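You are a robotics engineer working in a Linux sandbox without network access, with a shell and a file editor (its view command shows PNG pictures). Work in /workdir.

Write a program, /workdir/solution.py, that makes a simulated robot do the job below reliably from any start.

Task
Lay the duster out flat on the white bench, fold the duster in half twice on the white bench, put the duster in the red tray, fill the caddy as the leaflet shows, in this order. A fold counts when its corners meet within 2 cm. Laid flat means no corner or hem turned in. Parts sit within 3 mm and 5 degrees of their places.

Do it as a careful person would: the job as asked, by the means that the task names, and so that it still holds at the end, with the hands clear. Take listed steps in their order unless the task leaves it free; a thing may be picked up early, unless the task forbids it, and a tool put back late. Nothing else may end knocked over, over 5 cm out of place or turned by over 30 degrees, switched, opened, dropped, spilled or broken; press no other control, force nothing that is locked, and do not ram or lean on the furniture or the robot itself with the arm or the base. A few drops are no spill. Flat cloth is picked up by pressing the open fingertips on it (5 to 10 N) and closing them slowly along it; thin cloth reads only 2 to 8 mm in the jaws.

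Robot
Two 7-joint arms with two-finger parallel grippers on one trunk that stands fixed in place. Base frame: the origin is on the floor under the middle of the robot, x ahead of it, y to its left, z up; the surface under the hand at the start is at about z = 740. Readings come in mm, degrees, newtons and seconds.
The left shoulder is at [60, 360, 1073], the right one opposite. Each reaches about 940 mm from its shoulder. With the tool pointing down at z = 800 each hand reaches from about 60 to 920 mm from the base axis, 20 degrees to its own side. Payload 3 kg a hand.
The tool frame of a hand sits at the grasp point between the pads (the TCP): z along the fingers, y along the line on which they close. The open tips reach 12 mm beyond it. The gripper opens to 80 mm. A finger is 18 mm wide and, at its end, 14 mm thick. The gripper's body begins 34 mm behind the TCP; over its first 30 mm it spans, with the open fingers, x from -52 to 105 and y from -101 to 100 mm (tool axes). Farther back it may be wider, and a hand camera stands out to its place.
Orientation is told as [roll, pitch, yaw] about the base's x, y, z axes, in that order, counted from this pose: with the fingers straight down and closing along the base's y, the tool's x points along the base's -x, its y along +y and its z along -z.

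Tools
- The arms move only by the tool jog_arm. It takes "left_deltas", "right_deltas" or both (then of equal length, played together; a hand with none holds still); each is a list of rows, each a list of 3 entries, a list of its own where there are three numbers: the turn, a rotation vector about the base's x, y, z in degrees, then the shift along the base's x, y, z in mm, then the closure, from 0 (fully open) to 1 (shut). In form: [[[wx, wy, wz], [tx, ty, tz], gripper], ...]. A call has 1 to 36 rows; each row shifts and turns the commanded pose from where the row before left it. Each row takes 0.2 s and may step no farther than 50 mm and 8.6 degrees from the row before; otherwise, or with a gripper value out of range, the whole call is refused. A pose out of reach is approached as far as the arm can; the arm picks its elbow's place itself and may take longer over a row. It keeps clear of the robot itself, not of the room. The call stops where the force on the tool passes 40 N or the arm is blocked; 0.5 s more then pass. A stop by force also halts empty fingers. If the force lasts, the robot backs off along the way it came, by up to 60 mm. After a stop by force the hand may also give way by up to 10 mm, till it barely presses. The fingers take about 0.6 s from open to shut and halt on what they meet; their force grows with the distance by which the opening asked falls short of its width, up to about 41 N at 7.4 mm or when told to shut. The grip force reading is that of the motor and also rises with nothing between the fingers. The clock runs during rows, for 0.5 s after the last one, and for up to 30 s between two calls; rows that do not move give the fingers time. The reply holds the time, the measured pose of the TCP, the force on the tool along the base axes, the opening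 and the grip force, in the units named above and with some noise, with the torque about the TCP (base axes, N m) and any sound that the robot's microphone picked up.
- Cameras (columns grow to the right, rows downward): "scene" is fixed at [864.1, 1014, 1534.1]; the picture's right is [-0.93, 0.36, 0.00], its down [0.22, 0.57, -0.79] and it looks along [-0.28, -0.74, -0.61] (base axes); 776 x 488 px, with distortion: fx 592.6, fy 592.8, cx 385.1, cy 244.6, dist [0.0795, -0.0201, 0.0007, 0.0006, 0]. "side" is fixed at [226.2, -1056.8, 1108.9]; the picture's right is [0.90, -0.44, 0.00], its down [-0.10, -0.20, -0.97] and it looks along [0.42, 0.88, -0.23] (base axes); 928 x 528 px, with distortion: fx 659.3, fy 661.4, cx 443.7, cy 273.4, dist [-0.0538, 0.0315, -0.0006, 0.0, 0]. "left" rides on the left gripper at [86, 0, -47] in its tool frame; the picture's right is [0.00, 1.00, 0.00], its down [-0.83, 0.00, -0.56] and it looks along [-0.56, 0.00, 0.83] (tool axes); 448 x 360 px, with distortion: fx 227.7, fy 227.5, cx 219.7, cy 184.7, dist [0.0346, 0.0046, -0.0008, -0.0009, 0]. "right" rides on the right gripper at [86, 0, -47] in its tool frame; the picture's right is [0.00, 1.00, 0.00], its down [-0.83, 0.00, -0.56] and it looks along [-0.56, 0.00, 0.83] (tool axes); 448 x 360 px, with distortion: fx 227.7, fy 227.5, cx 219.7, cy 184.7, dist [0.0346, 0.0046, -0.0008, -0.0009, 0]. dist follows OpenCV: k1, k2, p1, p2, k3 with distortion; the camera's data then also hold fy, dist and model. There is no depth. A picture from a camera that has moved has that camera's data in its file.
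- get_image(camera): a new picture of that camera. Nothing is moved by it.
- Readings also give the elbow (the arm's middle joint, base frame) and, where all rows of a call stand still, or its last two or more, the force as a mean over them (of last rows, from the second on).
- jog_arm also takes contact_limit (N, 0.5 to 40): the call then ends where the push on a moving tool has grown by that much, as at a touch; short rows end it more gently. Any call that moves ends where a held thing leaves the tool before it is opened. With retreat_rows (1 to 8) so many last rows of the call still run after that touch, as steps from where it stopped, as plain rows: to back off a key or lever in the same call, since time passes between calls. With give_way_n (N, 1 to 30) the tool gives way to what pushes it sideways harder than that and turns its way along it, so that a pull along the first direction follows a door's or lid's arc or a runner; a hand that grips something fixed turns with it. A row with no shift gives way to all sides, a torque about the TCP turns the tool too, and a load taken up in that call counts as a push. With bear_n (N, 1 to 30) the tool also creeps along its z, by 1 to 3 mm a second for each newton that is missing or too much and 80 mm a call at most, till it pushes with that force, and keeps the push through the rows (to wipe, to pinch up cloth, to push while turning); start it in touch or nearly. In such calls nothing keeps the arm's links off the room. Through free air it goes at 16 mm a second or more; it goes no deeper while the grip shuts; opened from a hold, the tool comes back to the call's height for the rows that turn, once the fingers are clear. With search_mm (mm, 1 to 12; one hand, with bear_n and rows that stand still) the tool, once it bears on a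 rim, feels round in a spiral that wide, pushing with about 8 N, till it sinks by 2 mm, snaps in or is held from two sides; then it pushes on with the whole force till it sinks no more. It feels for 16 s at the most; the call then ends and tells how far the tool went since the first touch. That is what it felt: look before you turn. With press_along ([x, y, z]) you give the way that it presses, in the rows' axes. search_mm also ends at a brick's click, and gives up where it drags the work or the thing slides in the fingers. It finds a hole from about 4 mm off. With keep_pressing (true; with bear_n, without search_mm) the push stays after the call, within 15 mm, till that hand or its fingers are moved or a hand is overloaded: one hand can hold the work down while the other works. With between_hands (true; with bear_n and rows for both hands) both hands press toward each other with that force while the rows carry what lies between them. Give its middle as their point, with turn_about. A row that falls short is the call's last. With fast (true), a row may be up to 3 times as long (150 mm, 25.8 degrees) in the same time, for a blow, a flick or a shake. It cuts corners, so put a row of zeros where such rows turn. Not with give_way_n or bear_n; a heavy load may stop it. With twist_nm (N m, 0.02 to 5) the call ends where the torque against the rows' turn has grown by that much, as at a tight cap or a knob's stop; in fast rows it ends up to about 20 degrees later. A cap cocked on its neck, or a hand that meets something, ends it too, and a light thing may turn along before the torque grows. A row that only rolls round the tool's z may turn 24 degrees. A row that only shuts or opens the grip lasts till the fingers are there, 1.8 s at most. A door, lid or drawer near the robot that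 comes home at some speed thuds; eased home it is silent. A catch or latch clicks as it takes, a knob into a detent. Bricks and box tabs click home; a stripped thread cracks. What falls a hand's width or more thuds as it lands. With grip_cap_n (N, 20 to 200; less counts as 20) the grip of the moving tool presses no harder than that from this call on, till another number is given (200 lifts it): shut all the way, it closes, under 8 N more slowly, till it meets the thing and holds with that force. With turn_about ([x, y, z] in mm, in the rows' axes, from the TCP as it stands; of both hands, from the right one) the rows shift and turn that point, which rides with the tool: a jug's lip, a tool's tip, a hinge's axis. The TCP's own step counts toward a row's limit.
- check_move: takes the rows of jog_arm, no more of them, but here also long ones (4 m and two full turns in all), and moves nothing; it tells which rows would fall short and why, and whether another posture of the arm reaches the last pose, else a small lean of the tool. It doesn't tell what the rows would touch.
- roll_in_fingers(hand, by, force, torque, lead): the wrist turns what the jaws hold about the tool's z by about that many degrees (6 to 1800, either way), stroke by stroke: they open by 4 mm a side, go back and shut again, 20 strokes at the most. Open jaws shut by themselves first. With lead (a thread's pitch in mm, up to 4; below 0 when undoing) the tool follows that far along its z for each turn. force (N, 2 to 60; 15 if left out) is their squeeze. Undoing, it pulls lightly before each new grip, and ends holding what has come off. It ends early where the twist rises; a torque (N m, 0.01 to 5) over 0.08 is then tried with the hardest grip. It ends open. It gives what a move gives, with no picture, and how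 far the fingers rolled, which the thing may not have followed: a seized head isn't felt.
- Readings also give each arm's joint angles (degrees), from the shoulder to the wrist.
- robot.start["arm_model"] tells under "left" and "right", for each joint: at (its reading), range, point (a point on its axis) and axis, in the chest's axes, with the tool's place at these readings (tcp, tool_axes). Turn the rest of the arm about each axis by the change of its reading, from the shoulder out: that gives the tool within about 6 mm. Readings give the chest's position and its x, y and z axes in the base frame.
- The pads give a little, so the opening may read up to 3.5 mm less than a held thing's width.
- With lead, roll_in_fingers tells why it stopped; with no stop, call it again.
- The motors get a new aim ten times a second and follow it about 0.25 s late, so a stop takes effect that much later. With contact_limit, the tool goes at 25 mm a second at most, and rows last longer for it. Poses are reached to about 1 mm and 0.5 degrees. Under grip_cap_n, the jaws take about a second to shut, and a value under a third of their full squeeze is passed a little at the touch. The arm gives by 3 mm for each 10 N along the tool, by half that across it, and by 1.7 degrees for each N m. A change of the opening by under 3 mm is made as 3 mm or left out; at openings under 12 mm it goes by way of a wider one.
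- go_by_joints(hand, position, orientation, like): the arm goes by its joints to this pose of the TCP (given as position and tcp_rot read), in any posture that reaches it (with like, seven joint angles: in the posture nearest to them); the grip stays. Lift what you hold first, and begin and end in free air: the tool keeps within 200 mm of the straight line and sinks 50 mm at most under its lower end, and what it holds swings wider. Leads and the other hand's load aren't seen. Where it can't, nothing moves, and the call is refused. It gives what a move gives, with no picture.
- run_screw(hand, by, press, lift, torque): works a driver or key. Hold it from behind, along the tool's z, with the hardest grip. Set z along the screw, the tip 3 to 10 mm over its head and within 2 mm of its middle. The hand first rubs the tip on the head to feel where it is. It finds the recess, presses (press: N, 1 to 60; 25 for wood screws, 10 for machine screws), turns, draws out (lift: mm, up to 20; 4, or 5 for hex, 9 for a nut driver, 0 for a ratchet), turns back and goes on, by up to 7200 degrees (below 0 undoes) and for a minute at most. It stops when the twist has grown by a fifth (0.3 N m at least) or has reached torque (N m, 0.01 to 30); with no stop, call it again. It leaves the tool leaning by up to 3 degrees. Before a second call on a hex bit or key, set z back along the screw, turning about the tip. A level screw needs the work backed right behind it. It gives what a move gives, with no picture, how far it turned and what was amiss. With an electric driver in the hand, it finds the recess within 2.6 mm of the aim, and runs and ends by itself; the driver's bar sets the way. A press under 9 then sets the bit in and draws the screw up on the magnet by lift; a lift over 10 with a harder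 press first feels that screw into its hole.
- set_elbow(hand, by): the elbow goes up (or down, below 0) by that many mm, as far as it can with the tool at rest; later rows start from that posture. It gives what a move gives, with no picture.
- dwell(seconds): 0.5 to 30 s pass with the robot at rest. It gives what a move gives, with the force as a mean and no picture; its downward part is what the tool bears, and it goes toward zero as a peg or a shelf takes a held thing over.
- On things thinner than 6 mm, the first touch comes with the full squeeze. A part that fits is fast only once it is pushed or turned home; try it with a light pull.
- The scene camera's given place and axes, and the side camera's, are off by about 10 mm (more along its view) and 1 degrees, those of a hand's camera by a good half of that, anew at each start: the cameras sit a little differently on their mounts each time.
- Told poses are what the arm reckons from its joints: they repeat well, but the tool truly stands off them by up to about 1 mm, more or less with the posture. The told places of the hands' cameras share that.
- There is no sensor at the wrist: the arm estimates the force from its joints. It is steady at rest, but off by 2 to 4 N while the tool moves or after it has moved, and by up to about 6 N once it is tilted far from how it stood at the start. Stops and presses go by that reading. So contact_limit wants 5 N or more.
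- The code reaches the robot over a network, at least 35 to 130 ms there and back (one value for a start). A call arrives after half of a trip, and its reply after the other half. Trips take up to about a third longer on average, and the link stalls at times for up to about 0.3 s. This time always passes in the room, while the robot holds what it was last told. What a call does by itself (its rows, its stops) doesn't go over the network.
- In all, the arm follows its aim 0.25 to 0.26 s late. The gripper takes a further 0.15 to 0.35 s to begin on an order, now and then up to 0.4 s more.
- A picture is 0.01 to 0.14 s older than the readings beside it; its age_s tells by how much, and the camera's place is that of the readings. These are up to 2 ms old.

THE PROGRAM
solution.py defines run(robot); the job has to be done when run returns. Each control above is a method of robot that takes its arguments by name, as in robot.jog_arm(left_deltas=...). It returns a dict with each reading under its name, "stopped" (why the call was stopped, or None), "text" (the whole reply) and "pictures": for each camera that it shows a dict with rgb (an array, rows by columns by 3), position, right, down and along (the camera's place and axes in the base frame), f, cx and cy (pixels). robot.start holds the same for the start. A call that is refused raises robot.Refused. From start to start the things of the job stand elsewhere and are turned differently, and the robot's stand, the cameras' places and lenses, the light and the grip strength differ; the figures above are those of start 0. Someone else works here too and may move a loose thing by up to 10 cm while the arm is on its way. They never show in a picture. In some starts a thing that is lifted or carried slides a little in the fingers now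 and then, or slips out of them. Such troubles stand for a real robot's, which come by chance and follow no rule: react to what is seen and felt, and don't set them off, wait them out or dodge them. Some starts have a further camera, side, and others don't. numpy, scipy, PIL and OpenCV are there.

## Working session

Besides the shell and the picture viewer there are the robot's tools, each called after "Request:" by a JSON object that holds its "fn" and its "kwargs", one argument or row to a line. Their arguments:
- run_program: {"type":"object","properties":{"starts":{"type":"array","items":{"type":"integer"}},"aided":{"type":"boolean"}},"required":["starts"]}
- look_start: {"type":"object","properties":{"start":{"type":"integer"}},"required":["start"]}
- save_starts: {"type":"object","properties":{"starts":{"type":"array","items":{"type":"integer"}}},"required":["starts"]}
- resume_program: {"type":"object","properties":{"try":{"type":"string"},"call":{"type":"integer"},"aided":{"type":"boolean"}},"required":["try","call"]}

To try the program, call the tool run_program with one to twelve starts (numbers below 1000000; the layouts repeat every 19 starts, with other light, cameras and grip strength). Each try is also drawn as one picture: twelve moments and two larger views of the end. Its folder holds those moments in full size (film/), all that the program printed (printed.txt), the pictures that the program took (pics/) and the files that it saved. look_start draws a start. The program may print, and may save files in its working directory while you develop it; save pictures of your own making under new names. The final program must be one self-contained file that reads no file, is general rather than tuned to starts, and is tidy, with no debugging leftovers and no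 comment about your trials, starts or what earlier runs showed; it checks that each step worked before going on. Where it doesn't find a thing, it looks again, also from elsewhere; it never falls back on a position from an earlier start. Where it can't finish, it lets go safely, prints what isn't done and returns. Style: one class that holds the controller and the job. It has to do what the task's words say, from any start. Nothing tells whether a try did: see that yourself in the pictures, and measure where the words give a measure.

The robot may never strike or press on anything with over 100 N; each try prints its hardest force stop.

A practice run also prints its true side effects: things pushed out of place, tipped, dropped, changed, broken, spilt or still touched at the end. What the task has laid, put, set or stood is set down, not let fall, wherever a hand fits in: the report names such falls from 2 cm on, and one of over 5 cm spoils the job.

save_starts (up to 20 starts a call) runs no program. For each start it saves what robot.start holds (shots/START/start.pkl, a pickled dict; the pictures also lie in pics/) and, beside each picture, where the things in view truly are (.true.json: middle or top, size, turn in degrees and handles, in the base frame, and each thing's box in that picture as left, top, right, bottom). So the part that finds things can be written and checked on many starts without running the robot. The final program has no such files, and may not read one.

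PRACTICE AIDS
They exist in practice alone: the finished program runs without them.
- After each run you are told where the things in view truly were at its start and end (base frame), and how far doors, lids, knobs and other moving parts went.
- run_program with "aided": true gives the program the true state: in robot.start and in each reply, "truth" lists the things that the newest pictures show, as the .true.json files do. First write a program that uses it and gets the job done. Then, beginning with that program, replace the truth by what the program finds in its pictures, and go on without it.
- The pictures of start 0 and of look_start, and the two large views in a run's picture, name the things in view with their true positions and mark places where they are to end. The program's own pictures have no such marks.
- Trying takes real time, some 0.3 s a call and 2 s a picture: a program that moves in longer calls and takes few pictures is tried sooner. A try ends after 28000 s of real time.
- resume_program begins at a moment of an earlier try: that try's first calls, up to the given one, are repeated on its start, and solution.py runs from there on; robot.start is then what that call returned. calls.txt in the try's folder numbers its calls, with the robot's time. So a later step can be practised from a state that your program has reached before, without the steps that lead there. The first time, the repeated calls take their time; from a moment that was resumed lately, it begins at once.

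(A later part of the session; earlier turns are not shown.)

```bash
cd /workdir; cat src/g_caddy.py src/h_main.py dev.py e25.py; cat g5.py g4.py
```

```text
    # ---------------------------------------------------------------- filling the caddy

    def pocket(self, name):
        caddy = self.things['caddy'][1]
        return np.r_[posed(at(POCKETS[name], 0), caddy)[:2], caddy[2]]

    def see_parts(self, loose, heap=None):
        """Looks over the caddy and the parts afresh; returns those that aren't in their pockets."""
        views = [self.look(left=station)[0] for station in self.part_stations()]
        caddy = self.hunt_caddy(views)
        views += [self.look(left=station)[0] for station in self.caddy_stations(caddy)]
        self.fit_caddy(views, caddy)
        seated = {name: self.likeness(views[-3:], SEATED[name]['marks'], self.pocket(name)[None])[0] for name in PARTS}
        self.note('seated', {n: (n not in loose, round(float(s), 2)) for n, s in seated.items()})
        loose = [name for name in PARTS if seated[name] < (0.42 if name in loose and self.misses[name] else 1 if name in loose else 0.12)]
        for name in set(PARTS) - set(loose):
            self.things[name] = SEATED[name], self.pocket(name)
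        self.find_parts(views, loose, heap)
        return loose

    def room(self, place, turn, opening, points):
        """The worth of a pose of the left hand: its clearance, less a little for a wound wrist."""
        if not self.in_range('left', place, turn):
            return -10.0
        return min(self.clearance(place, turn, opening, points, 3), 14) - max(0, self.wound('left', place, turn) - 80) / 12

    def free_spot(self, name):
        """The roomiest place for a part on the bench, well to the left of where the duster is worked on."""
        spots = np.array([(self.near_edge + x, y, 0) for x in range(70, 281, 30) for y in np.arange(self.zone[1] + 320, self.right_edge + BENCH_WIDTH - 70, 30)])
        spots = spots[[330 < gap(spot, SHOULDER['left']) < 680 for spot in spots]]
        room = cKDTree(self.skins(name)[:, :2]).query(spots[:, :2])[0]
        return spots[np.argmax(np.minimum(room, 130) - np.linalg.norm(spots[:, :2] - self.things[name][1][:2], axis=1) / 50)]

    def grips(self, name, goal):
        """Ways to take a part and set it down at `goal`, the roomiest first: the hand's side at each, and its lean."""
        part, pose = self.things[name]
        points, height = self.skins(name), BENCH + part['height'] - 11
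        takes = range(0, 360, 15) if part['round'] else pose[2] + np.array([90, 270])
        puts = range(0, 360, 15) if part['round'] else goal[2] + np.array([90, 270])
        found = []
        for lean in (0, 10, -10, 20, -20, 28, -28):
            taking = {a: self.room(at(pose, height), facing(ray(a), lean), part['neck'] + 22, points) for a in takes}
            putting = {a: self.room(at(goal, height + FLOOR), facing(ray(a), lean), part['neck'] + 9, points) for a in puts}
            found += [(min(taking[a], putting[b]) + (taking[a] + putting[b]) / 8 - abs(lean) / 10 - abs(wrap(a - b)) / 120, a, b, lean)
                      for a in takes for b in puts if min(taking[a], putting[b]) > 1]
        return sorted(found, reverse=True)

    def fallen_grips(self, name):
        """Ways to lift a fallen part and stand it on a free spot or, failing that, to lay it there turned to suit the hand."""
        part, pose = self.things[name]
        points, head = self.skins(name), spin(pose[2] * UP) @ part['turn'] @ UP
        opening = np.ptp(posed(part['hull'], pose) @ np.cross(UP, head)) + 22
        spot, found = self.free_spot(name), []
        for reach, lean, side in product((part['height'] - 14, part['height'] * 0.6), (50, 40, 20, 0, -20, -40), (1, -1)):
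            place = posed(part['origin'], pose) + head * reach
            place, turn = at(place, max(place[2], BENCH + 17)), facing(head * side, lean * side)
            taking, stands = self.room(place, turn, opening, points), lean >= 40
            for bearing in range(0, 360, 30) if stands else [225 - heading(head)]:
                put = at(spot, BENCH + reach) if stands else at(spot, place[2])
                put_turn = spin(bearing * UP) @ spin(90 * stands * np.cross(head, UP)) @ turn
                least = min(taking, self.room(put, put_turn, opening, points)) if taking > 1 else 0
                if least > 1:
                    found.append((min(least, 8) + 6 * stands + reach / 40 - abs(wrap(bearing)) / 100, place, turn, put, put_turn, opening))
        return sorted(found, key=lambda grip: -grip[0])

    def stand_up(self, grips):
        """Lifts a fallen part by the first of these grips that the arm can make, and sets it down again."""
        for _, place, turn, put, put_turn, opening in grips[:12] + grips[12::6]:
            down = [(at(place, 960), turn, 1 - opening / 80), (place + 40 * UP,)]
            over = [(at(place, 960),), (at(put, 960), put_turn), (put + 18 * UP,)]
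            if self.reachable({'left': down + [(place,)] + over}):
                break
        else:
            return
        self.note('stand_up', place.round(), turn[:, 2].round(2), put.round(), put_turn[:, 2].round(2))
        if self.move({'left': [self.risen('left', 960)] + down}) and self.move({'left': (place,)}, 6, contact_limit=8):
            self.jaws({'left': 0})
            self.note('gripped', self.width('left'))
            if self.holds('left') and not self.move({'left': over}, 25) and self.holds('left'):
                self.move({'left': [self.risen('left', 960), down[0][:2], (place + 18 * UP,)]}, 25)
            if self.holds('left'):
                self.shift({'left': -32 * UP}, step=3, contact_limit=6)
        self.jaws({'left': opening})
        self.move({'left': self.risen('left', 960)}, 20)
        self.move({'left': REST['left']})

    def headroom(self, name, start, end):
        """How high a part's foot has to be to pass over what stands between two places."""
        points = self.skins(name, 'leaflet')
        path = np.linspace(start[:2], end[:2], 40)
        near = cKDTree(path).query(points[:, :2])[0] < PARTS[name]['girth'] / 2 + 22
        return points[near, 2].max(initial=BENCH) + 18

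    def take(self, name, side, lean):
        """Looks at a part from just over it and grips it; tells whether that worked."""
        part, pose = self.things[name]
        height, opening = BENCH + part['height'] - 11, part['neck'] + 22
        self.move({'left': [self.risen('left', 900), (at(pose, 910), facing(ray(side), lean), 0.0)]})
        self.move({'left': (at(pose, max(height + 62, 885)),)}, rest=1)
        views = [self.picture('left')]
        rough, score = self.search(views, part, pose - 12, pose + 12, 3)
        fine, agreement = self.settle(views, part, pose if gap(rough, pose) < 5 else rough, (8, 5, 3))
        self.note('take', name, side, lean, round(score, 2), (fine - pose).round(1), agreement.round(2), self.probe(name, fine))
        if score < 0.12:
            return False
        side += 0 if part['round'] else wrap(fine[2] - pose[2], 180)
        self.things[name] = part, fine
        if not (self.move({'left': (at(fine, height + 30), facing(ray(side), lean), 1 - opening / 80)}, 20) and
                self.move({'left': (at(fine, height),)}, 6, contact_limit=8)):
            return False
        self.jaws({'left': 0})
        self.note('gripped', self.width('left'), self.now['left_wrist_force'])
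        return abs(self.width('left') - part['neck']) < 6

    def seat(self, name, side, lean):
        """Lowers the held part into its pocket, feeling for the opening if it meets the rim; tells whether it went in."""
        floor = BENCH + PARTS[name]['height'] - 11 + FLOOR
        depth = RIM - FLOOR
        if not self.move({'left': (at(self.pocket(name), floor + depth + 6), facing(ray(side), lean))}, 12, contact_limit=8, rest=2) and not self.holds('left'):
            return False
        bias = float(np.clip(self.now['left_wrist_force'][2], -5, 5))
        if not self.move({'left': (at(self.pocket(name), floor + depth - 10),)}, 2.5, contact_limit=5) and self.holds('left'):
            self.jog({'left': [[[0, 0, 0], [0, 0, 0], 1.0]] * 3}, bear_n=9 + bias, search_mm=5, press_along=[0, 0, -1])
            self.note('searched', (self.place('left') - at(self.pocket(name), floor)).round(1), self.now['text'][:200])
        if self.holds('left') and self.place('left')[2] < floor + depth - 6:
            self.move({'left': (at(self.place('left'), floor - 4),)}, 3, contact_limit=6)
        self.note('seat', name, (self.place('left') - at(self.pocket(name), floor)).round(1), self.now['left_wrist_force'], self.width('left'))
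        return self.holds('left') and self.place('left')[2] < floor + 13

    def release(self, name):
        self.jaws({'left': PARTS[name]['neck'] + 9})
        self.move({'left': [(self.place('left') + 25 * UP,), self.risen('left', 900)]}, 20)

    def next_part(self, loose):
        """The part to take next, with its grips: the first of the leaflet's present row that leaves the hand room."""
        choices = []
        for name in loose:
            grips = [] if name not in self.things else self.grips(name, self.pocket(name)) if self.things[name][0]['upright'] else self.fallen_grips(name)
            if grips:
                choices.append((min(grips[0][0], 9) - 20 * (POCKETS[name][1] < 0) - 3 * self.misses[name], name, grips))
                if choices[-1][0] in (9, -11):
                    break
        return max(choices, key=lambda choice: choice[0], default=(0, None, []))[1:]

    def fetch(self, name, grips, goal):
        """Takes a part by the first of these grips that the arm can make and holds it over `goal`; returns that grip, or None."""
        pose, hold = self.things[name][1], PARTS[name]['height'] - 11
        level = max(self.headroom(name, pose, goal) + hold, BENCH + hold + RIM + 30, 885)
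        for _, take, put, lean in grips[:60:5]:
            if self.reachable({'left': [(at(pose, 910), facing(ray(take), lean)), (at(pose, BENCH + hold),), (at(pose, level),),
                                        (at(goal, level), facing(ray(put), lean)), (at(goal, BENCH + hold),)]}):
                break
        else:
            return None
        if not self.take(name, take, lean):
            self.jaws({'left': min(80, max(self.width('left'), PARTS[name]['neck'] + 22))})
            self.move({'left': self.risen('left', 900)}, 20)
            return None
        if self.move({'left': [self.risen('left', level), (at(goal, level), facing(ray(put), lean))]}, 30, rest=1):
            return take, put, lean
        self.stand(name, self.things[name][1], take, lean)
        return None

    def stand(self, name, spot, side, lean):
        """Sets the held part down on the bench and lets it go."""
        hold = PARTS[name]['height'] - 11
        if self.holds('left'):
            level = max(self.headroom(name, self.place('left'), spot) + hold, BENCH + hold + RIM + 30)
            self.move({'left': [self.risen('left', level), (at(spot, level), facing(ray(side), lean)), (at(spot, BENCH + hold + 16),)]}, 30)
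            self.move({'left': (at(spot, BENCH + hold - 3),)}, 3, contact_limit=6)
        self.release(name)

    def set_aside(self, name):
        """Moves a part to a free spot; tells whether that worked."""
        spot = self.free_spot(name)
        grip = self.fetch(name, self.grips(name, spot), spot)
        self.note('ASIDE', name, spot.round(), grip)
        if grip is None:
            return False
        self.stand(name, spot, *grip[1:])
        self.things[name] = UPRIGHT[name], spot
        return True

    def clear_zone(self, heap):
        """Sets aside the parts that stand where the duster and the hands need room."""
        for _ in range(10):
            edges = {name: posed(thing['skin'], pose)[:, 1].min() for name, (thing, pose) in self.things.items() if name in PARTS}
            close = sorted((name for name in edges if edges[name] < self.zone[1] + 280), key=lambda name: edges[name] + 100 * self.misses[name])
            if not close:
                return
            if not self.things[close[0]][0]['upright']:
                self.stand_up(self.fallen_grips(close[0]))
            elif self.set_aside(close[0]):
                continue
            self.misses[close[0]] += 1
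            self.see_parts(list(PARTS), heap)

    def put_in(self, name, grips):
        """Moves one part from the bench into its pocket; tells whether that worked."""
        grip = self.fetch(name, grips, self.pocket(name))
        if grip is None:
            return False
        (take, put, lean), caddy = grip, self.things['caddy'][1]
        fine, agreement = self.settle([self.picture('left')], CADDY, caddy, (6, 3, 2))
        self.note('caddy', put, (fine - caddy).round(1), agreement.round(2), self.probe('caddy', fine), self.probe('pocket', name, fine))
        if agreement[0] > 0.4:
            self.things['caddy'] = CADDY, fine
            if self.seat(name, put + fine[2] - caddy[2], lean):
                self.release(name)
                self.things[name] = SEATED[name], self.pocket(name)
                return True
        self.stand(name, self.things[name][1], take, lean)
        return False

    def fill_caddy(self):
        """Sets the parts in their pockets in the leaflet's order, looking everything over after a mishap and at the end."""
        self.move({'right': [self.risen('right', 950), REST['right']]})
        loose, fresh = list(PARTS), False
        while True:
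            self.unwind('left')
            if not (fresh and loose):
                loose = self.see_parts(loose)
            if not loose:
                return
            hopeful = [name for name in loose if self.misses[name] < 7]
            if not hopeful:
                raise GiveUp('not in the caddy: ' + ', '.join(loose))
            name, grips = self.next_part(hopeful)
            upright = name is not None and self.things[name][0]['upright']
            fresh = upright and self.put_in(name, grips)
            if name is not None and not upright:
                self.stand_up(grips)
            self.note('PUT', name, upright, fresh, grips[0][0] if grips else None)
            for tried in [name] if name else hopeful:
                self.misses[tried] += 0.5 if fresh else 1 if name else 2
            if fresh:
                loose.remove(name)

    # ---------------------------------------------------------------- the job

    def plan_bench(self):
        """Chooses where the tray waits, and the zone in which both hands reach all over the flat duster."""
        self.parking = np.array([min(self.near_edge + BENCH_DEPTH - 123, 955), self.right_edge + 147, 0])
        x = min(max(self.near_edge + 185, 520), self.parking[0] - 326)
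        in_reach = SHOULDER['left'][1] - math.sqrt(776 ** 2 - (x + SIDE / 2 - 4 - SHOULDER['left'][0]) ** 2) - SIDE / 2 - 23
        self.zone = np.array([x, max(min(self.skins('tray', 'leaflet')[:, 1].min() - 285, -220), self.right_edge + 330, in_reach), 0])
        self.note('zone', self.zone.round(), 'parking', self.parking.round())

    def put_duster_away(self, heap):
        """Clears room on the bench, then flattens, folds and stows the duster."""
        self.plan_bench()
        self.move({'right': REST['right']})
        self.clear_zone(heap)
        self.move({'left': [self.risen('left', 950), REST['left']]})
        near = heap.mean(0)
        for _ in range(8):
            for _ in range(4):
                if self.tray_home is None or gap(self.things['tray'][1], self.parking) < 40:
                    break
                outline = self.see_duster(near)
                if np.abs(outline - at(self.things['tray'][1], 0)).max(1).min() > 130:
                    break
                self.draw_out(outline, None)
            self.slide_tray(self.parking)
            if self.stow(self.fold_duster(near)):
                return
            near = self.zone
        raise GiveUp('the duster is not folded and in the tray')

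    def stand_clear(self):
        """Sets down whatever a hand still holds and takes both hands up and away."""
        for hand in HANDS:
            if self.holds(hand):
                self.move({hand: (at(self.place(hand), TOUCH + 10),)}, 5, contact_limit=6)
                self.jaws({hand: min(80, self.width(hand) + 30)})
            self.move({hand: self.risen(hand, 980)})
        self.move({h: REST[h] + (0.0,) for h in HANDS})

    def work(self):
        steps = ['lay the duster flat, fold it twice and put it in the tray', 'fill the caddy']
        try:
            heap = self.survey()
            try:
                self.put_duster_away(heap)
                steps.pop(0)
            finally:
                if self.tray_home is not None:
                    self.slide_tray(self.tray_home)
            self.fill_caddy()
            print('The job is done.')
        except (GiveUp, self.robot.Refused) as reason:
            print('Not done: %s (%s).' % ('; '.join(steps), reason))
        self.stand_clear()


import time, pickle, json, traceback
class TimeUp(Exception): pass
class Spy:
    def __init__(s, robot): s.r = robot; s.start = robot.start; s.Refused = robot.Refused; s.truth = {}; s.n = 0; s.take(robot.start); s.t0 = time.time(); s.limit = 1e9
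    def take(s, rep):
        for t in rep.get('truth', []) or []: s.truth[t['name'] + ('_top' if 'top' in t else '')] = t
        return rep
    def __getattr__(s, k):
        def f(**kw):
            if time.time() - s.t0 > s.limit: raise TimeUp()
            s.n += 1
            return s.take(getattr(s.r, k)(**kw))
        return f
class Dev(Job):
    short, tilt, spare, deeper, harder, thick, twist, sidestep, stretch, shear_limit = (25, 25), 15.0, 2.0, 7, 4, 3.0, 0.0, 0.0, 0.3, 8
    arc = ((0.12, 55), (0.32, 102), (0.5, 116), (0.68, 102), (0.86, 58), (0.97, 26), (1, 14))
    leans, undo = ((10, 6, 0, 20), (6, 10, 0, 20)), (34, False)
    stow_route, crease_limit, dent_limit = ((260, 830), (120, 830), (35, 798), (0, 774)), (9999, 250, 400), (13, 5.6, 8)
    def variant(j): return ''
    def adopt(j):
        j.robot.get_image(camera='scene'); T = j.T
        B = T['white bench_top']['top']; j.near_edge, j.right_edge = B[0] - 340, B[1] - 590
        j.things['tray'] = TRAY, np.array([min(j.near_edge + 557, 955), j.right_edge + 147, 0]); j.things['caddy'] = CADDY, j.true('caddy')
        j.tray_home = np.array([B[0] - 150, B[1] - 325, 0])
        for k in PARTS:
            if j.true(k) is not None: j.things[k] = UPRIGHT[k], j.true(k)
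        key = min(MOUNTS, key=lambda m: gap(m[0], j.true('caddy')))
        j.mount = {h: np.array(m) for h, m in zip(HANDS, key[1:])}
        j.parking = j.things['tray'][1].copy()
        j.zone = np.array([min(max(j.near_edge + 185, 520), min(j.near_edge + 557, 955) - 318), np.clip(j.skins('tray')[:, 1].min() - 285, j.right_edge + 330, -220), 0])
    last = None
    def laid(self, kind, ends): pass
    def __init__(self, robot):
        self.t0 = time.time(); self.shots = []
        super().__init__(Spy(robot)); self.T = self.robot.truth
        self.rng = np.random.default_rng(int(self.place('left').sum() * 10 + self.place('right').sum() * 7))
    def note(self, *a):
        if a:
            with open('log.txt', 'a') as f: print('[%3d %5.1f|%4.0f]' % (self.robot.n, self.now['time'], time.time() - self.t0), *a, file=f)
    def picture(self, cam):
        w = super().picture(cam); v = {k: x for k, x in w.items() if k not in ('soft', 'tones')}
        v['truth'] = json.loads(json.dumps(self.T)); v['n'] = self.robot.n; v['mount'] = self.mount[cam].copy()
        v['last'] = self.last; v['tcp'] = self.place(cam); v['turn'] = self.turn(cam); v['width'] = self.width(cam)
        with open('views.pkl', 'ab') as f: pickle.dump(v, f)
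        return w
    def true(self, name):
        for k, t in self.T.items():
            if k.split()[-1] == name: return np.r_[t['centre'][:2], t.get('yaw', 0)]
    def probe(self, a=None, b=None, c=None):
        if not self.T: return ''
        if isinstance(a, str) and a == 'pocket': return 'pocket err %s' % (posed(at(POCKETS[b], 0), c) - posed(at(POCKETS[b], 0), self.true('caddy')))[:2].round(1)
        if isinstance(a, str):
            if self.true(a) is None: return ''
            e = b - self.true(a); e[2] = wrap(e[2], 90 if a == 'tray' else 180); return 'err %s' % e.round(1)
        c = np.array(self.T['duster']['own_corners'], float)
        if a is None: return 'spread %.0f %s' % (max(np.linalg.norm(p - q) for p in c for q in c), (c - c.mean(0)).round().astype(int).tolist())
        k = np.argsort(c @ a); c = c[k]
        return [((p - q if p[2] > q[2] else q - p) @ np.column_stack([np.cross(a, UP), a, UP])).round().tolist() for p, q in (c[:2], c[2:])]
    def see_duster(self, *a, **k):
        o = super().see_duster(*a, **k); d = self.T.get('duster')
        if d: self.note('TRUE', np.array(d['own_corners'], int).tolist(), 'top', d['top_z'], 'open', d['lies_open'])
        self.vary()
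        return o
    def vary(self): pass
    def survey(self):
        heap = super().survey()
        if self.T:
            B = self.T['white bench_top']['top']
            self.note('SURVEY edges', round(self.near_edge - B[0] + 340), round(self.right_edge - B[1] + 590), {k: (p - self.true(k))[:2].round(1).tolist() for k, (_, p) in self.things.items() if k != 'leaflet' and self.true(k) is not None})
        return heap
def guarded(j, limit, f):
    j.robot.limit = limit
    try: f()
    except (GiveUp, TimeUp) as e: j.note('END', repr(e))
    except Exception: j.note('CRASH', traceback.format_exc())
    else: j.note('END ok')

ARCS = {'hinge': Dev.arc, 'low': ((0.1, 40), (0.3, 64), (0.6, 64), (0.86, 42), (0.97, 22), (1, 14)),
        'over': Dev.arc[:-1] + ((1.05, 14), (1, 14))}
class Exp(Dev):
    kind = 'hinge'
    def corners_now(j):
        return np.array(j.T['duster']['own_corners'], float)
    def error(j, folds):
        c = j.corners_now()[:, :2]; d = np.linalg.norm(c[:, None] - c, axis=2)
        return d.max() if folds == 2 else (d + 999 * np.eye(4)).min(1).max()
    def variant(j): return '%s side %.1f' % (j.kind, j.sidestep)
    def open_up(j, outline):
        r = j.rng
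        j.shear_limit, j.sidestep = [(7, 0.0), (99, 0.5)][int(r.random() < 0.35)]
        j.stretch = float(r.choice([0.3, 0.5]))
        j.undo = [(34, False), (10, True)][r.integers(2)]
        high = int(r.choice([812, 830, 855])); j.stow_route = ((260, high), (120, high), (35, 798), (0, 774))
        j.leans = ((int(r.choice([4, 10])), 10, 6, 0, 20), (6, 10, 0, 20))
        return super().open_up(outline)
    def fold(j, box, folds):
        j.kind = 'hinge' if folds else str(j.rng.choice(['hinge', 'low', 'over'])); j.arc = ARCS[j.kind]
        return super().fold(box, folds)
    def laid(j, kind, start):
        if kind in ('pinched', 'placed'):
            j.last = kind
            for h in HANDS: j.picture(h)
            j.last = None
            j.note('STAGE', kind, j.corners_now().astype(int).tolist(), [j.place(h).round().astype(int).tolist() for h in HANDS], [j.width(h) for h in HANDS])
        if kind == 'staged':
            for out, slant, dist in ((135, 40, 170), (135, 60, 140)):
                pose = j.aim(at(start + 70 * (ACROSS - AHEAD), BENCH + 10), ray(out), dist, slant)
                way = {'left': [j.risen('left', 900), (at(pose[0], 900), pose[1], 0.0), (pose[0],)]}
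                j.move({'right': [j.risen('right', 950), REST['right']]})
                ok = j.reachable(way); j.note('view', ok, round(j.clearance(*pose, 80, j.skins())))
                if ok and j.clearance(*pose, 80, j.skins()) > 10:
                    j.move(way, rest=1); j.last = 'slant'; j.picture('left'); j.last = None
    def neat(j, outline, box, folds, level=0.0):
        seen = super().neat(outline, box, folds, level)
        if not folds: return seen
        e = j.error(folds); j.note('VERDICT', folds, level, seen, 'true %.0f' % e, 'fumbles', j.fumbles)
        return e < (13.5, 34)[folds - 1] + 8 * (j.now['time'] > 560)
def run(robot):
    j = Exp(robot)
    guarded(j, 3900, j.work)
import sys
from g4 import *
T=[]
for a in sys.argv[2:]:
    st,lo,hi=a.split(':')
    for v in load('runs/%s_start%s'%(sys.argv[1],st)):
        if v['last'] in('pinched','placed') and int(lo)<=v['n']<=int(hi):
            c=np.array(v['truth']['duster']['own_corners'],float); p=proj(v,c); im=v['rgb'].copy()
            for q in p:
                if np.abs(q).max()<600: cv2.circle(im,tuple(map(int,q)),2,(255,0,0),-1)
            cv2.putText(im,'%s %d %s %s'%(st,v['n'],v['camera'],v['last']),(3,14),0,0.5,(255,0,0),1); T.append(im)
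sheet(T,4)
import sys,glob,pickle,numpy as np,cv2
import core
def load(d):
    V=[]
    with open(d+'/views.pkl','rb') as f:
        while True:
            try: V.append(pickle.load(f))
            except Exception: break
    return V
class J(core.Job):
    def __init__(s): s.mount={h:np.zeros(6) for h in core.HANDS}
j=J()
def proj(v,P): return j.project(v,P,v['mount'])
def sheet(T,cols,name='v/a.png'):
    h=max(t.shape[0] for t in T); w=max(t.shape[1] for t in T)
    T=[np.pad(t,((0,h-t.shape[0]+2),(0,w-t.shape[1]+2),(0,0))) for t in T]; T+=[T[0]*0]*(-len(T)%cols)
    cv2.imwrite(name,np.vstack([np.hstack(T[i:i+cols]) for i in range(0,len(T),cols)])[...,::-1])
if __name__=='__main__':
    T=[]
    for d in sorted(glob.glob('runs/%s_*'%sys.argv[1])):
        for v in load(d):
            if v['last']==sys.argv[2]:
                c=np.array(v['truth']['duster']['own_corners'],float); p=proj(v,c); m=p.mean(0).astype(int)
                im=np.pad(v['rgb'],((100,100),(100,100),(0,0)))[m[1]+40:m[1]+160,m[0]+10:m[0]+190]
                im=cv2.resize(im,None,fx=2.6,fy=2.6,interpolation=cv2.INTER_CUBIC)
                for q in p: cv2.circle(im,tuple(((q-m+(90,60))*2.6).astype(int)),2,(255,0,0),-1)
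                cv2.putText(im,'%s %d e%.0f'%(d[14:],v['n'],np.linalg.norm(c[:,None,:2]-c[:,:2],axis=2).max()),(3,14),0,0.5,(0,0,255),1)
                T.append(im)
    sheet(T,4)
```

```bash
cd /workdir; cat g7.py; python3 g7.py 048 | cut -c1-900
```

```text
import sys,glob,ast,re,numpy as np
from g1 import lines
for d in sorted(glob.glob('runs/%s_*'%sys.argv[1])):
    L=list(lines(d)); st=d.split('start')[1]; out=''; 
    for i,(n,t,s) in enumerate(L):
        if s.startswith('zone'): out+=s+'\n   '
        if s.startswith('spread'): out+=' %d:%s'%(t,s[8:11])
        if s.startswith('DO'): out+={'hem':'H','edge':'E','ends':'F'}[s.split()[1]]+('34' if ', 34)' in s else '')
        if s.startswith('draw_out'): out+='D'
        if s.startswith('pinched'):
            w=list(ast.literal_eval(s[8:s.index('}')+1]).values())
            if min(w)<0.8: out+='x'
            elif "['" in s[s.index('}'):] and max(w)>3.05: out+='t'
        if s.startswith('set_down'): out+='!'
        if s.startswith('smooth'): out+='s'
        if s.startswith('square'): out+='q'
        if s.startswith('NOFOLD'): out+=' NOFOLD'
        if s.startswith('FOLDING'): out+=' %d:FOLD%s'%(t,s[8])
        if s.startswith('VERDICT') and s.endswith(' 0'): out+='(%s)\n   '%s.split()[5]
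        if s.startswith('draw_in'): out+=' %d:IN'%t
    print(st,out,L[-1][:2])
100 zone [ 593. -173.    0.] parking [ 955. -491.    0.]
    93:.22D 126:.29D 159:.40Fx 190:.40Fx 221:.41Fx 252:.42F 290:.51Hx 310:.49E 340:.89Hx 360:.87Hx 380:.85Hx 402:.83H 431:.86Hx 451:.83Hx 471:.83H 509:.87H 544:.90Hx 567:.87H 596:.89H 626:.90Hx 652:.87H 681:.89Hssq NOFOLD 760:.01Hxsssq 850:FOLD0ss(5)
    NOFOLD 936:.49Fx 969:.49F 1015:.35D 1047:.42D 1079:.51F 1111:.79H 1140:.91H 1168:.95Hss 1234:.97Hs 1286:FOLD0ss(51)
    1353:.45F 1391:.33D 1422:.39F 1462:.54Esssqq 1545:.94Hxsq (822, 1590.2)
102 zone [ 520. -241.    0.] parking [ 864. -494.    0.]
    53:.29D 83:.31F 125:.47F 162:.44Et 194:.75Hx 215:.73H 250:.89Hx 271:.85H 300:.88Hs 357:.95Hsq 421:FOLD0ss(7)
    508:FOLD1 530:.47F 571:.66Hqq 635:FOLD0ss(64)
    699:.48H34x 719:.48Hx 739:.48H34x 759:.47H34x 785:.47Ex 805:.48Hx 826:.49D 854:.46F 886:.68H 918:.74Hsssq 1035:.99Hxsss 1123:FOLD0ss(54)
    1190:.45H34 1224:.45F 1261:.35D 1300:.43D 1330:.40F 1359:.54H34x 1383:.53H34 1415:.87Hx 1435:.86Hs 1485:FOLD0ss(36)
    1546:.50Hs 1592:FOLD0 (850, 1600.9)
103 zone [ 592. -176.    0.] parking [ 955. -394.    0.]
    120:.19D 151:.40Dx 169:.39D 199:.36F 232:.47E 263:.45Et 291:.43D 321:.36D 349:.35Fs 399:FOLD0ss(16)
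    462:.48H34 494:.83Hx 516:.82Hss NOFOLD 576:.97H 609:FOLD0ss(22)
    671:.51H34 701:.89Hx 723:.86H 751:.90H 785:FOLD0ss(13)
    878:FOLD1 901:FOLD1s(75)
    944:.25D 974:.30Dx 992:.30D 1022:.52Fsss 1106:.94Hssq 1195:FOLD0ss(19)
    1277:FOLD1 1302:FOLD1 1324:FOLD1 1346:.45F 1387:.62E 1428:.85H 1461:.87Hs 1522:FOLD0ss(13)
    1605:FOLD1 (860, 1625.9)
104 zone [ 489. -253.    0.] parking [ 815. -494.    0.]
    66:.25D 106:.28Dx 123:.28D 154:.37Fss 207:.11 214:.11 221:.11 228:.11 235:.12 242:.11 249:.12 255:.12 261:.11 268:.11 275:.11 281:.11 287:.11 294:.11 300:.11 306:.11 313:.11 319:.12 326:.11 333:.11 340:.11 347:.11 354:.11 360:.11 367:.11 373:.11 379:.11 385:.11 392:.11 398:.11 404:.11 411:.11 417:.12 424:.11 430:.12 437:.12 443:.11 450:.11 456:.11 463:.11 469:.11 476:.11 483:.11 490:.11 496:.11 503:.11 509:.11 516:.11 523:.11 530:.11 537:.11 543:.11 550:.11 556:.11 562:.11 569:.11 575:.11 582:.11 589:.11 596:.11 (3688, 596.1)
105 zone [ 593. -174.    0.] parking [ 955. -494.    0.]
    125:.27Dx 141:.28D 174:.26D 203:.39Fx 229:.39Fx 253:.39F 297:.34D 326:.24D 357:.38F 395:.53Ex 414:.51E 443:.84Hq NOFOLD 490:.00Hxss 548:.97Hss 606:FOLD0ss(33)
    662:.50H 689:.53E 721:.56D 753:.48D 784:.40F 829:.51E 862:.66H 901:.66H 929:.69D 950:.67D 982:.35D 1013:.34Fx 1038:.34Fx 1065:.34D 1099:.25F 1135:.47Esssss 1241:.97H 1267:FOLD0ss(17)
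    1350:FOLD1s(8)
    1435:IND 1524:.16D (845, 1540.8)
106 zone [ 544. -236.    0.] parking [ 916. -442.    0.]
    55:.31Dx 75:.30Dx 97:.30D 128:.28D 156:.35F 204:.32D 233:.37F 264:.88F 300:.47Et 334:.86H 374:.88H 404:.85H 446:.88Hx 478:.87Hss 543:FOLD0ss(11)
    621:FOLD1s(27)
    731:IND 808:.15D 848:.17D 878:.36F 910:.61Hsss NOFOLD 997:.98Hs 1049:FOLD0s(16)
    1125:FOLD1 1148:.48F 1191:.65H 1225:.89Hs 1267:FOLD0ss(5)
    1354:FOLD1 1376:FOLD1 1400:FOLD1 1422:FOLD1 1447:.46Et 1475:.48Et 1500:.48D 1532:.30F (789, 1544.3)
110 zone [ 543. -220.    0.] parking [ 915. -495.    0.]
    56:.22D 102:.32D 138:.33F 176:.64Et 199:.64Esssq 293:FOLD0ss(11)
    374:FOLD1 396:.48Fx 431:.47Fx 458:.47F 498:.33D 528:.32D 559:.28D 591:.25D 622:.32D 660:.25D 690:.52F 727:.73Ess 793:FOLD0ss(17)
    879:FOLD1s(12)
    969:IN(13)
    (655, 1232.0)
112 zone [ 491. -300.    0.] parking [ 817. -494.    0.]
    51:.27D 83:.34Dx 104:.33D 132:.29F 164:.63H 194:.88H NOFOLD 224:.00H 256:.87H 294:.90Hsss 378:.99Hxssssq 496:FOLD0ss(20)
    559:.50H34 593:.51Et 617:.49D 647:.40D 676:.44F 704:.84Hss 786:FOLD0xss 847:.97Hss 913:FOLD0ss(12)
    996:FOLD1 1019:FOLD1 1043:FOLD1 1067:FOLD1 1089:.47H34 1118:.51F 1158:.43F 1195:.40D 1245:.49D 1271:.32F 1302:.65Hsssssq 1433:.98Hs 1483:FOLD0ss(24)
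    1544:.50Hx 1566:.50Et 1585:.49D (852, 1592.0)
113 zone [ 594. -172.    0.] parking [ 955. -491.    0.]
    89:.25D 118:.29Dx 135:.29Dx 152:.29D 187:.30F 221:.25D 253:.39F 284:.47H34 314:.85H 346:.85Hx 378:.83H! 419:.30Dx 435:.31D 468:.39D 498:.35F 530:.63H! 568:.29D 600:.36D 630:.38F 667:.33D 699:.30D 728:.38F 760:.39Et 781:.36D 816:.35D 849:.36F 880:.37D 910:.49D 941:.36Fx 971:.35D 1004:.28F 1040:.46Et 1064:.45Ess 1137:.97Hsssss 1246:FOLD0ss(11)
    1319:FOLD1 1342:FOLD1 1363:FOLD1 1384:FOLD1s(27)
    1478:IN (798, 1495.1)
95 zone [ 520. -211.    0.] parking [ 864. -394.    0.]
    55:.25D 84:.30D 129:.28F 168:.71Hssq 249:FOLD0ss(12)
    332:FOLD1 353:FOLD1s(9)
    457:IN(7)
    (392, 716.6)
97 zone [ 520. -265.    0.] parking [ 865. -494.    0.]
    52:.20D 82:.25D 112:.31D 141:.31F 182:.43Fx 211:.45F 248:.49Es 296:FOLD0ss(10)
    378:FOLD1 402:.48Es 454:FOLD0ss(23)
    512:.50Ex 536:.50Es NOFOLD 582:.97Hssqq 676:FOLD0ss(19)
    755:FOLD1 777:.48F 817:.64Hsss 894:.96Hs 941:FOLD0ss(10)
    1023:FOLD1! 1069:.34D 1100:.37D 1130:.24F 1160:.35D 1188:.38D 1217:.33F 1253:.36D 1280:.28D 1312:.28F 1344:.45Hx 1368:.42E 1398:.63Ex 1425:.63Hs (786, 1473.0)
98 zone [ 544. -259.    0.] parking [ 916. -493.    0.]
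    72:.22D 102:.28Dx 118:.28D 145:.41F 183:.87Hs 237:FOLD0ss(15)
    302:.50H34 330:.51E 366:.83H 398:FOLD0ss(20)
    469:.50H34 497:.51Ht 517:.52D 550:.30D 586:.34F 618:.46E 649:.88Hs 704:FOLD0ss(9)
    788:FOLD1s(7)
    883:IN(10)
    (999, 1950.7)
```

```bash
cd /workdir; ls runs | tail -14; d=runs/048_start105; ls $d | head; head -5 $d/calls.txt | cut -c1-300; sed -n 60,110p $d/calls.txt | cut -c1-160
```

```text
046_start71
047_start71
048_start100
048_start102
048_start103
048_start104
048_start105
048_start106
048_start110
048_start112
048_start113
048_start95
048_start97
048_start98
calls.txt
film
film.png
log.txt
pics
printed.txt
solution.py
views.pkl
1 1.2 s jog_arm
2 2.9 s jog_arm
3 3.0 s get_image
4 3.1 s get_image
5 4.2 s jog_arm
60 93.0 s jog_arm
61 93.0 s get_image
62 93.1 s check_move
63 96.8 s jog_arm
64 98.4 s jog_arm
65 99.5 s jog_arm
66 102.5 s jog_arm
67 103.4 s jog_arm
68 104.3 s jog_arm
69 108.3 s jog_arm
70 108.3 s get_image
71 108.4 s check_move
72 112.1 s jog_arm
73 113.6 s jog_arm
74 114.7 s jog_arm
75 115.7 s jog_arm
76 116.8 s jog_arm
77 117.8 s jog_arm
78 121.7 s jog_arm
79 121.8 s get_image
80 122.5 s jog_arm
81 125.1 s jog_arm
82 125.2 s get_image
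83 125.3 s check_move
84 126.0 s jog_arm
85 129.6 s jog_arm
86 131.6 s jog_arm
87 133.9 s jog_arm
88 134.9 s jog_arm
89 135.6 s jog_arm
90 137.3 s jog_arm
91 138.3 s jog_arm
92 139.2 s jog_arm
93 141.6 s jog_arm
94 141.6 s get_image
95 141.7 s check_move
96 142.5 s jog_arm
97 145.9 s jog_arm
98 147.8 s jog_arm
99 149.0 s jog_arm
100 151.3 s jog_arm
101 152.1 s jog_arm
102 153.5 s jog_arm
103 158.1 s jog_arm
104 163.0 s jog_arm
105 165.6 s jog_arm
106 166.5 s jog_arm
107 167.4 s jog_arm
108 171.8 s jog_arm
109 171.8 s get_image
110 174.4 s jog_arm
```

```bash
cd /workdir; cat g9.py; python3 g9.py 048 | tail -70; grep -h -A3 FOLDING runs/048_start*/log.txt | grep -E "FOLDING|press" | awk '/FOLDING/{f=$0; getline; print substr(f,index(f,"FOLDING"),30), substr($0,index($0,"press"))}' | sort | awk 'NR%3==0' | head -30
```

```text
import sys,glob,ast,re,numpy as np
from g1 import lines
from collections import defaultdict
S=defaultdict(list)
for run in ('023','025','048'):
  for d in sorted(glob.glob('runs/%s_*'%run)):
    L=list(lines(d)); st=d.split('start')[1]
    for i,(n,t,s) in enumerate(L):
        if s.startswith('TRUE'): c0=np.array(ast.literal_eval(s[5:s.index(' top')]),float); op=float(s.split()[-1])
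        if s.startswith('DO hem') and op>0.6:
            e=ast.literal_eval(s[s.index('['):s.rindex(']')+1]); lean=s.split()[-1] if 'lean' in s else '?'
            k=[np.argmin(np.linalg.norm(c0[:,:2]-x[0],axis=1)) for x in e]
            if max(np.linalg.norm(c0[a,:2]-x[0]) for a,x in zip(k,e))>14 or e[0][1]!=13: continue
            mid=c0[k].mean(0); inward=c0.mean(0)-mid; inward[2]=0; inward/=np.linalg.norm(inward)
            along=np.r_[np.subtract(e[0][0],e[1][0]),0]; flip=np.cross(inward,along)[2]>0
            w=[x for _,_,x in L[i:] if x.startswith('pinched')]; T=[x for _,_,x in L[i:] if x.startswith('TRUE')]
            if not w or not T: continue
            w=list(ast.literal_eval(w[0][8:w[0].index('}')+1]).values()); c1=np.array(ast.literal_eval(T[0][5:T[0].index(' top')]),float)
            eff=[round(x[2]+(np.r_[x[0],0]-c0[a])@inward) for a,x in zip(k,e)]
            rest=[a for a in range(4) if a not in k]
            res='miss' if min(w)<0.8 else [round(min(np.linalg.norm(c1[a,:2]-c1[b,:2]) for b in rest)) for a in k]
            S[run,lean,bool(flip)].append('%s eff%s z%s w%s %s'%(st,eff,[int(c0[a,2]-741) for a in k],w,res))
for k in sorted(S):
    print(k,len(S[k]))
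    if k[2]:
        for x in S[k]: print('    ',x.replace(', ',','))
     74 eff[5,2] z[0,7] w[2.6,1.9] [311,330]
     76 eff[5,4] z[11,0] w[2.6,2.1] [329,326]
     77 eff[8,3] z[0,0] w[2.4,1.8] [327,325]
     78 eff[5,5] z[0,28] w[2.0,2.4] [286,304]
     78 eff[5,4] z[0,28] w[2.0,2.4] [322,275]
     78 eff[6,5] z[4,0] w[2.0,2.0] [335,329]
     78 eff[7,6] z[0,0] w[2.7,2.0] [311,332]
     78 eff[3,5] z[9,0] w[2.0,2.0] [327,332]
     80 eff[6,3] z[3,11] w[1.8,1.8] [330,319]
     80 eff[4,3] z[0,0] w[2.1,1.8] [323,321]
('025', '20', False) 2
('025', '20', True) 6
     75 eff[4,2] z[0,0] w[1.8,2.4] [332,323]
     75 eff[7,8] z[0,0] w[2.7,2.4] [311,323]
     79 eff[3,6] z[0,0] w[2.3,2.0] [320,336]
     79 eff[3,2] z[0,4] w[2.0,2.3] [279,277]
     79 eff[3,4] z[4,0] w[2.0,2.0] [331,321]
     79 eff[4,5] z[0,4] w[2.0,0.0] miss
('048', '10', False) 8
('048', '10', True) 31
     102 eff[2,-1] z[0,23] w[0.0,1.9] miss
     102 eff[3,2] z[7,0] w[1.8,0.0] miss
     102 eff[1,2] z[15,0] w[1.8,2.3] [320,322]
     102 eff[3,0] z[0,8] w[2.2,1.8] [331,320]
     102 eff[0,4] z[9,0] w[1.8,6.7] [320,326]
     102 eff[2,-2] z[1,17] w[0.0,0.0] miss
     102 eff[1,1] z[0,0] w[1.9,0.0] miss
     102 eff[2,0] z[13,10] w[2.1,2.5] [335,322]
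     103 eff[3,3] z[0,6] w[2.5,0.0] miss
     103 eff[8,2] z[7,11] w[2.5,1.4] [326,336]
     103 eff[2,4] z[5,0] w[1.1,1.8] [331,336]
     103 eff[2,3] z[0,3] w[0.0,1.1] miss
     103 eff[6,1] z[0,13] w[2.2,2.0] [282,285]
     103 eff[1,2] z[8,2] w[1.8,1.8] [335,327]
     103 eff[3,2] z[0,14] w[2.0,2.7] [312,329]
     105 eff[1,5] z[1,0] w[2.2,2.4] [329,331]
     106 eff[4,-9] z[3,10] w[1.9,0.0] miss
     106 eff[-4,3] z[19,0] w[1.6,2.2] [324,305]
     106 eff[4,-5] z[0,16] w[1.9,1.9] [334,328]
     106 eff[5,2] z[0,3] w[1.9,2.2] [323,325]
     112 eff[8,5] z[0,0] w[2.4,1.8] [283,282]
     112 eff[6,8] z[0,3] w[1.8,2.1] [329,331]
     112 eff[7,7] z[0,0] w[2.1,1.8] [244,280]
     112 eff[6,5] z[0,0] w[2.1,2.4] [287,257]
     112 eff[8,0] z[0,12] w[2.4,1.8] [326,313]
     112 eff[1,9] z[14,0] w[1.8,1.8] [326,287]
     97 eff[5,4] z[0,0] w[1.6,2.0] [330,317]
     97 eff[3,3] z[0,2] w[1.8,1.8] [321,329]
     97 eff[3,-3] z[12,10] w[1.8,2.4] [324,327]
     98 eff[2,4] z[15,11] w[1.8,2.2] [338,328]
     98 eff[-5,1] z[19,4] w[1.8,2.5] [337,321]
('048', '20', False) 1
('048', '20', True) 17
     100 eff[3,1] z[2,0] w[0.0,0.0] miss
     100 eff[0,4] z[10,1] w[0.0,2.0] miss
     100 eff[3,9] z[9,0] w[0.0,2.6] miss
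     100 eff[-3,2] z[10,0] w[0.0,2.4] miss
     100 eff[0,-1] z[10,0] w[0.0,2.4] miss
     100 eff[2,8] z[9,0] w[2.6,3.7] [281,251]
     100 eff[2,3] z[4,0] w[2.0,2.2] [264,284]
     100 eff[-4,4] z[11,0] w[0.0,0.0] miss
     100 eff[1,5] z[10,0] w[2.6,2.4] [283,286]
     100 eff[3,3] z[0,0] w[2.0,1.8] [319,289]
     100 eff[-3,3] z[11,0] w[0.0,2.4] miss
     100 eff[3,10] z[10,4] w[2.6,3.1] [282,280]
     100 eff[2,3] z[0,0] w[2.0,2.2] [324,311]
     100 eff[0,5] z[10,0] w[0.0,2.6] miss
     100 eff[2,2] z[0,0] w[1.8,1.8] [331,332]
     100 eff[1,4] z[10,10] w[2.0,2.0] [325,332]
     100 eff[4,0] z[4,8] w[2.4,0.0] miss
FOLDING 0 inset 4 push 8 openi press {'left': (754.2, -5.9), 'right': (754.4, -3.6)}
FOLDING 0 inset 4 push 8 openi press {'left': (754.4, -4.7), 'right': (754.4, -3.1)}
FOLDING 0 inset 4 push 8 openi press {'left': (754.6, -3.7), 'right': (755.2, -4.5)}
FOLDING 0 inset 4 push 8 openi press {'left': (754.7, -5.6), 'right': (754.3, -4.4)}
FOLDING 0 inset 4 push 8 openi press {'left': (754.9, -3.7), 'right': (754.3, -4.9)}
FOLDING 0 inset 4 push 8 openi press {'left': (755.0, -3.5), 'right': (755.1, -3.8)}
FOLDING 0 inset 4 push 8 openi press {'left': (755.2, -3.3), 'right': (754.5, -4.1)}
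FOLDING 0 inset 4 push 8 openi press {'left': (755.3, -4.8), 'right': (754.8, -3.6)}
FOLDING 0 inset 4 push 8 openi press {'left': (755.6, -3.6), 'right': (755.0, -3.2)}
FOLDING 0 inset 7 push 8 openi press {'left': (753.9, -4.2), 'right': (754.0, -4.3)}
FOLDING 1 inset 11 push 12 ope press {'left': (754.5, -7.1), 'right': (755.8, -4.1)}
FOLDING 1 inset 11 push 12 ope press {'left': (755.0, -4.1), 'right': (753.8, -8.9)}
FOLDING 1 inset 11 push 12 ope press {'left': (755.2, -5.3), 'right': (756.4, -1.3)}
FOLDING 1 inset 11 push 12 ope press {'left': (755.6, -3.9), 'right': (754.1, -6.3)}
FOLDING 1 inset 11 push 12 ope press {'left': (755.6, -6.1), 'right': (754.4, -6.0)}
FOLDING 1 inset 11 push 12 ope press {'left': (755.8, -3.6), 'right': (756.0, -3.9)}
FOLDING 1 inset 14 push 12 ope press {'left': (755.3, -7.8), 'right': (754.2, -6.4)}
FOLDING 1 inset 14 push 12 ope press {'left': (755.5, -5.6), 'right': (754.7, -4.3)}
FOLDING 1 inset 17 push 12 ope press {'left': (755.4, -3.7), 'right': (755.3, 5.2)}
FOLDING 1 inset 20 push 12 ope press {'left': (755.2, -4.7), 'right': (754.2, -8.0)}
```

```bash
cd /workdir; python3 g5.py 048 95:0:400 97:100:200 && echo ok
```

```text
ok
```

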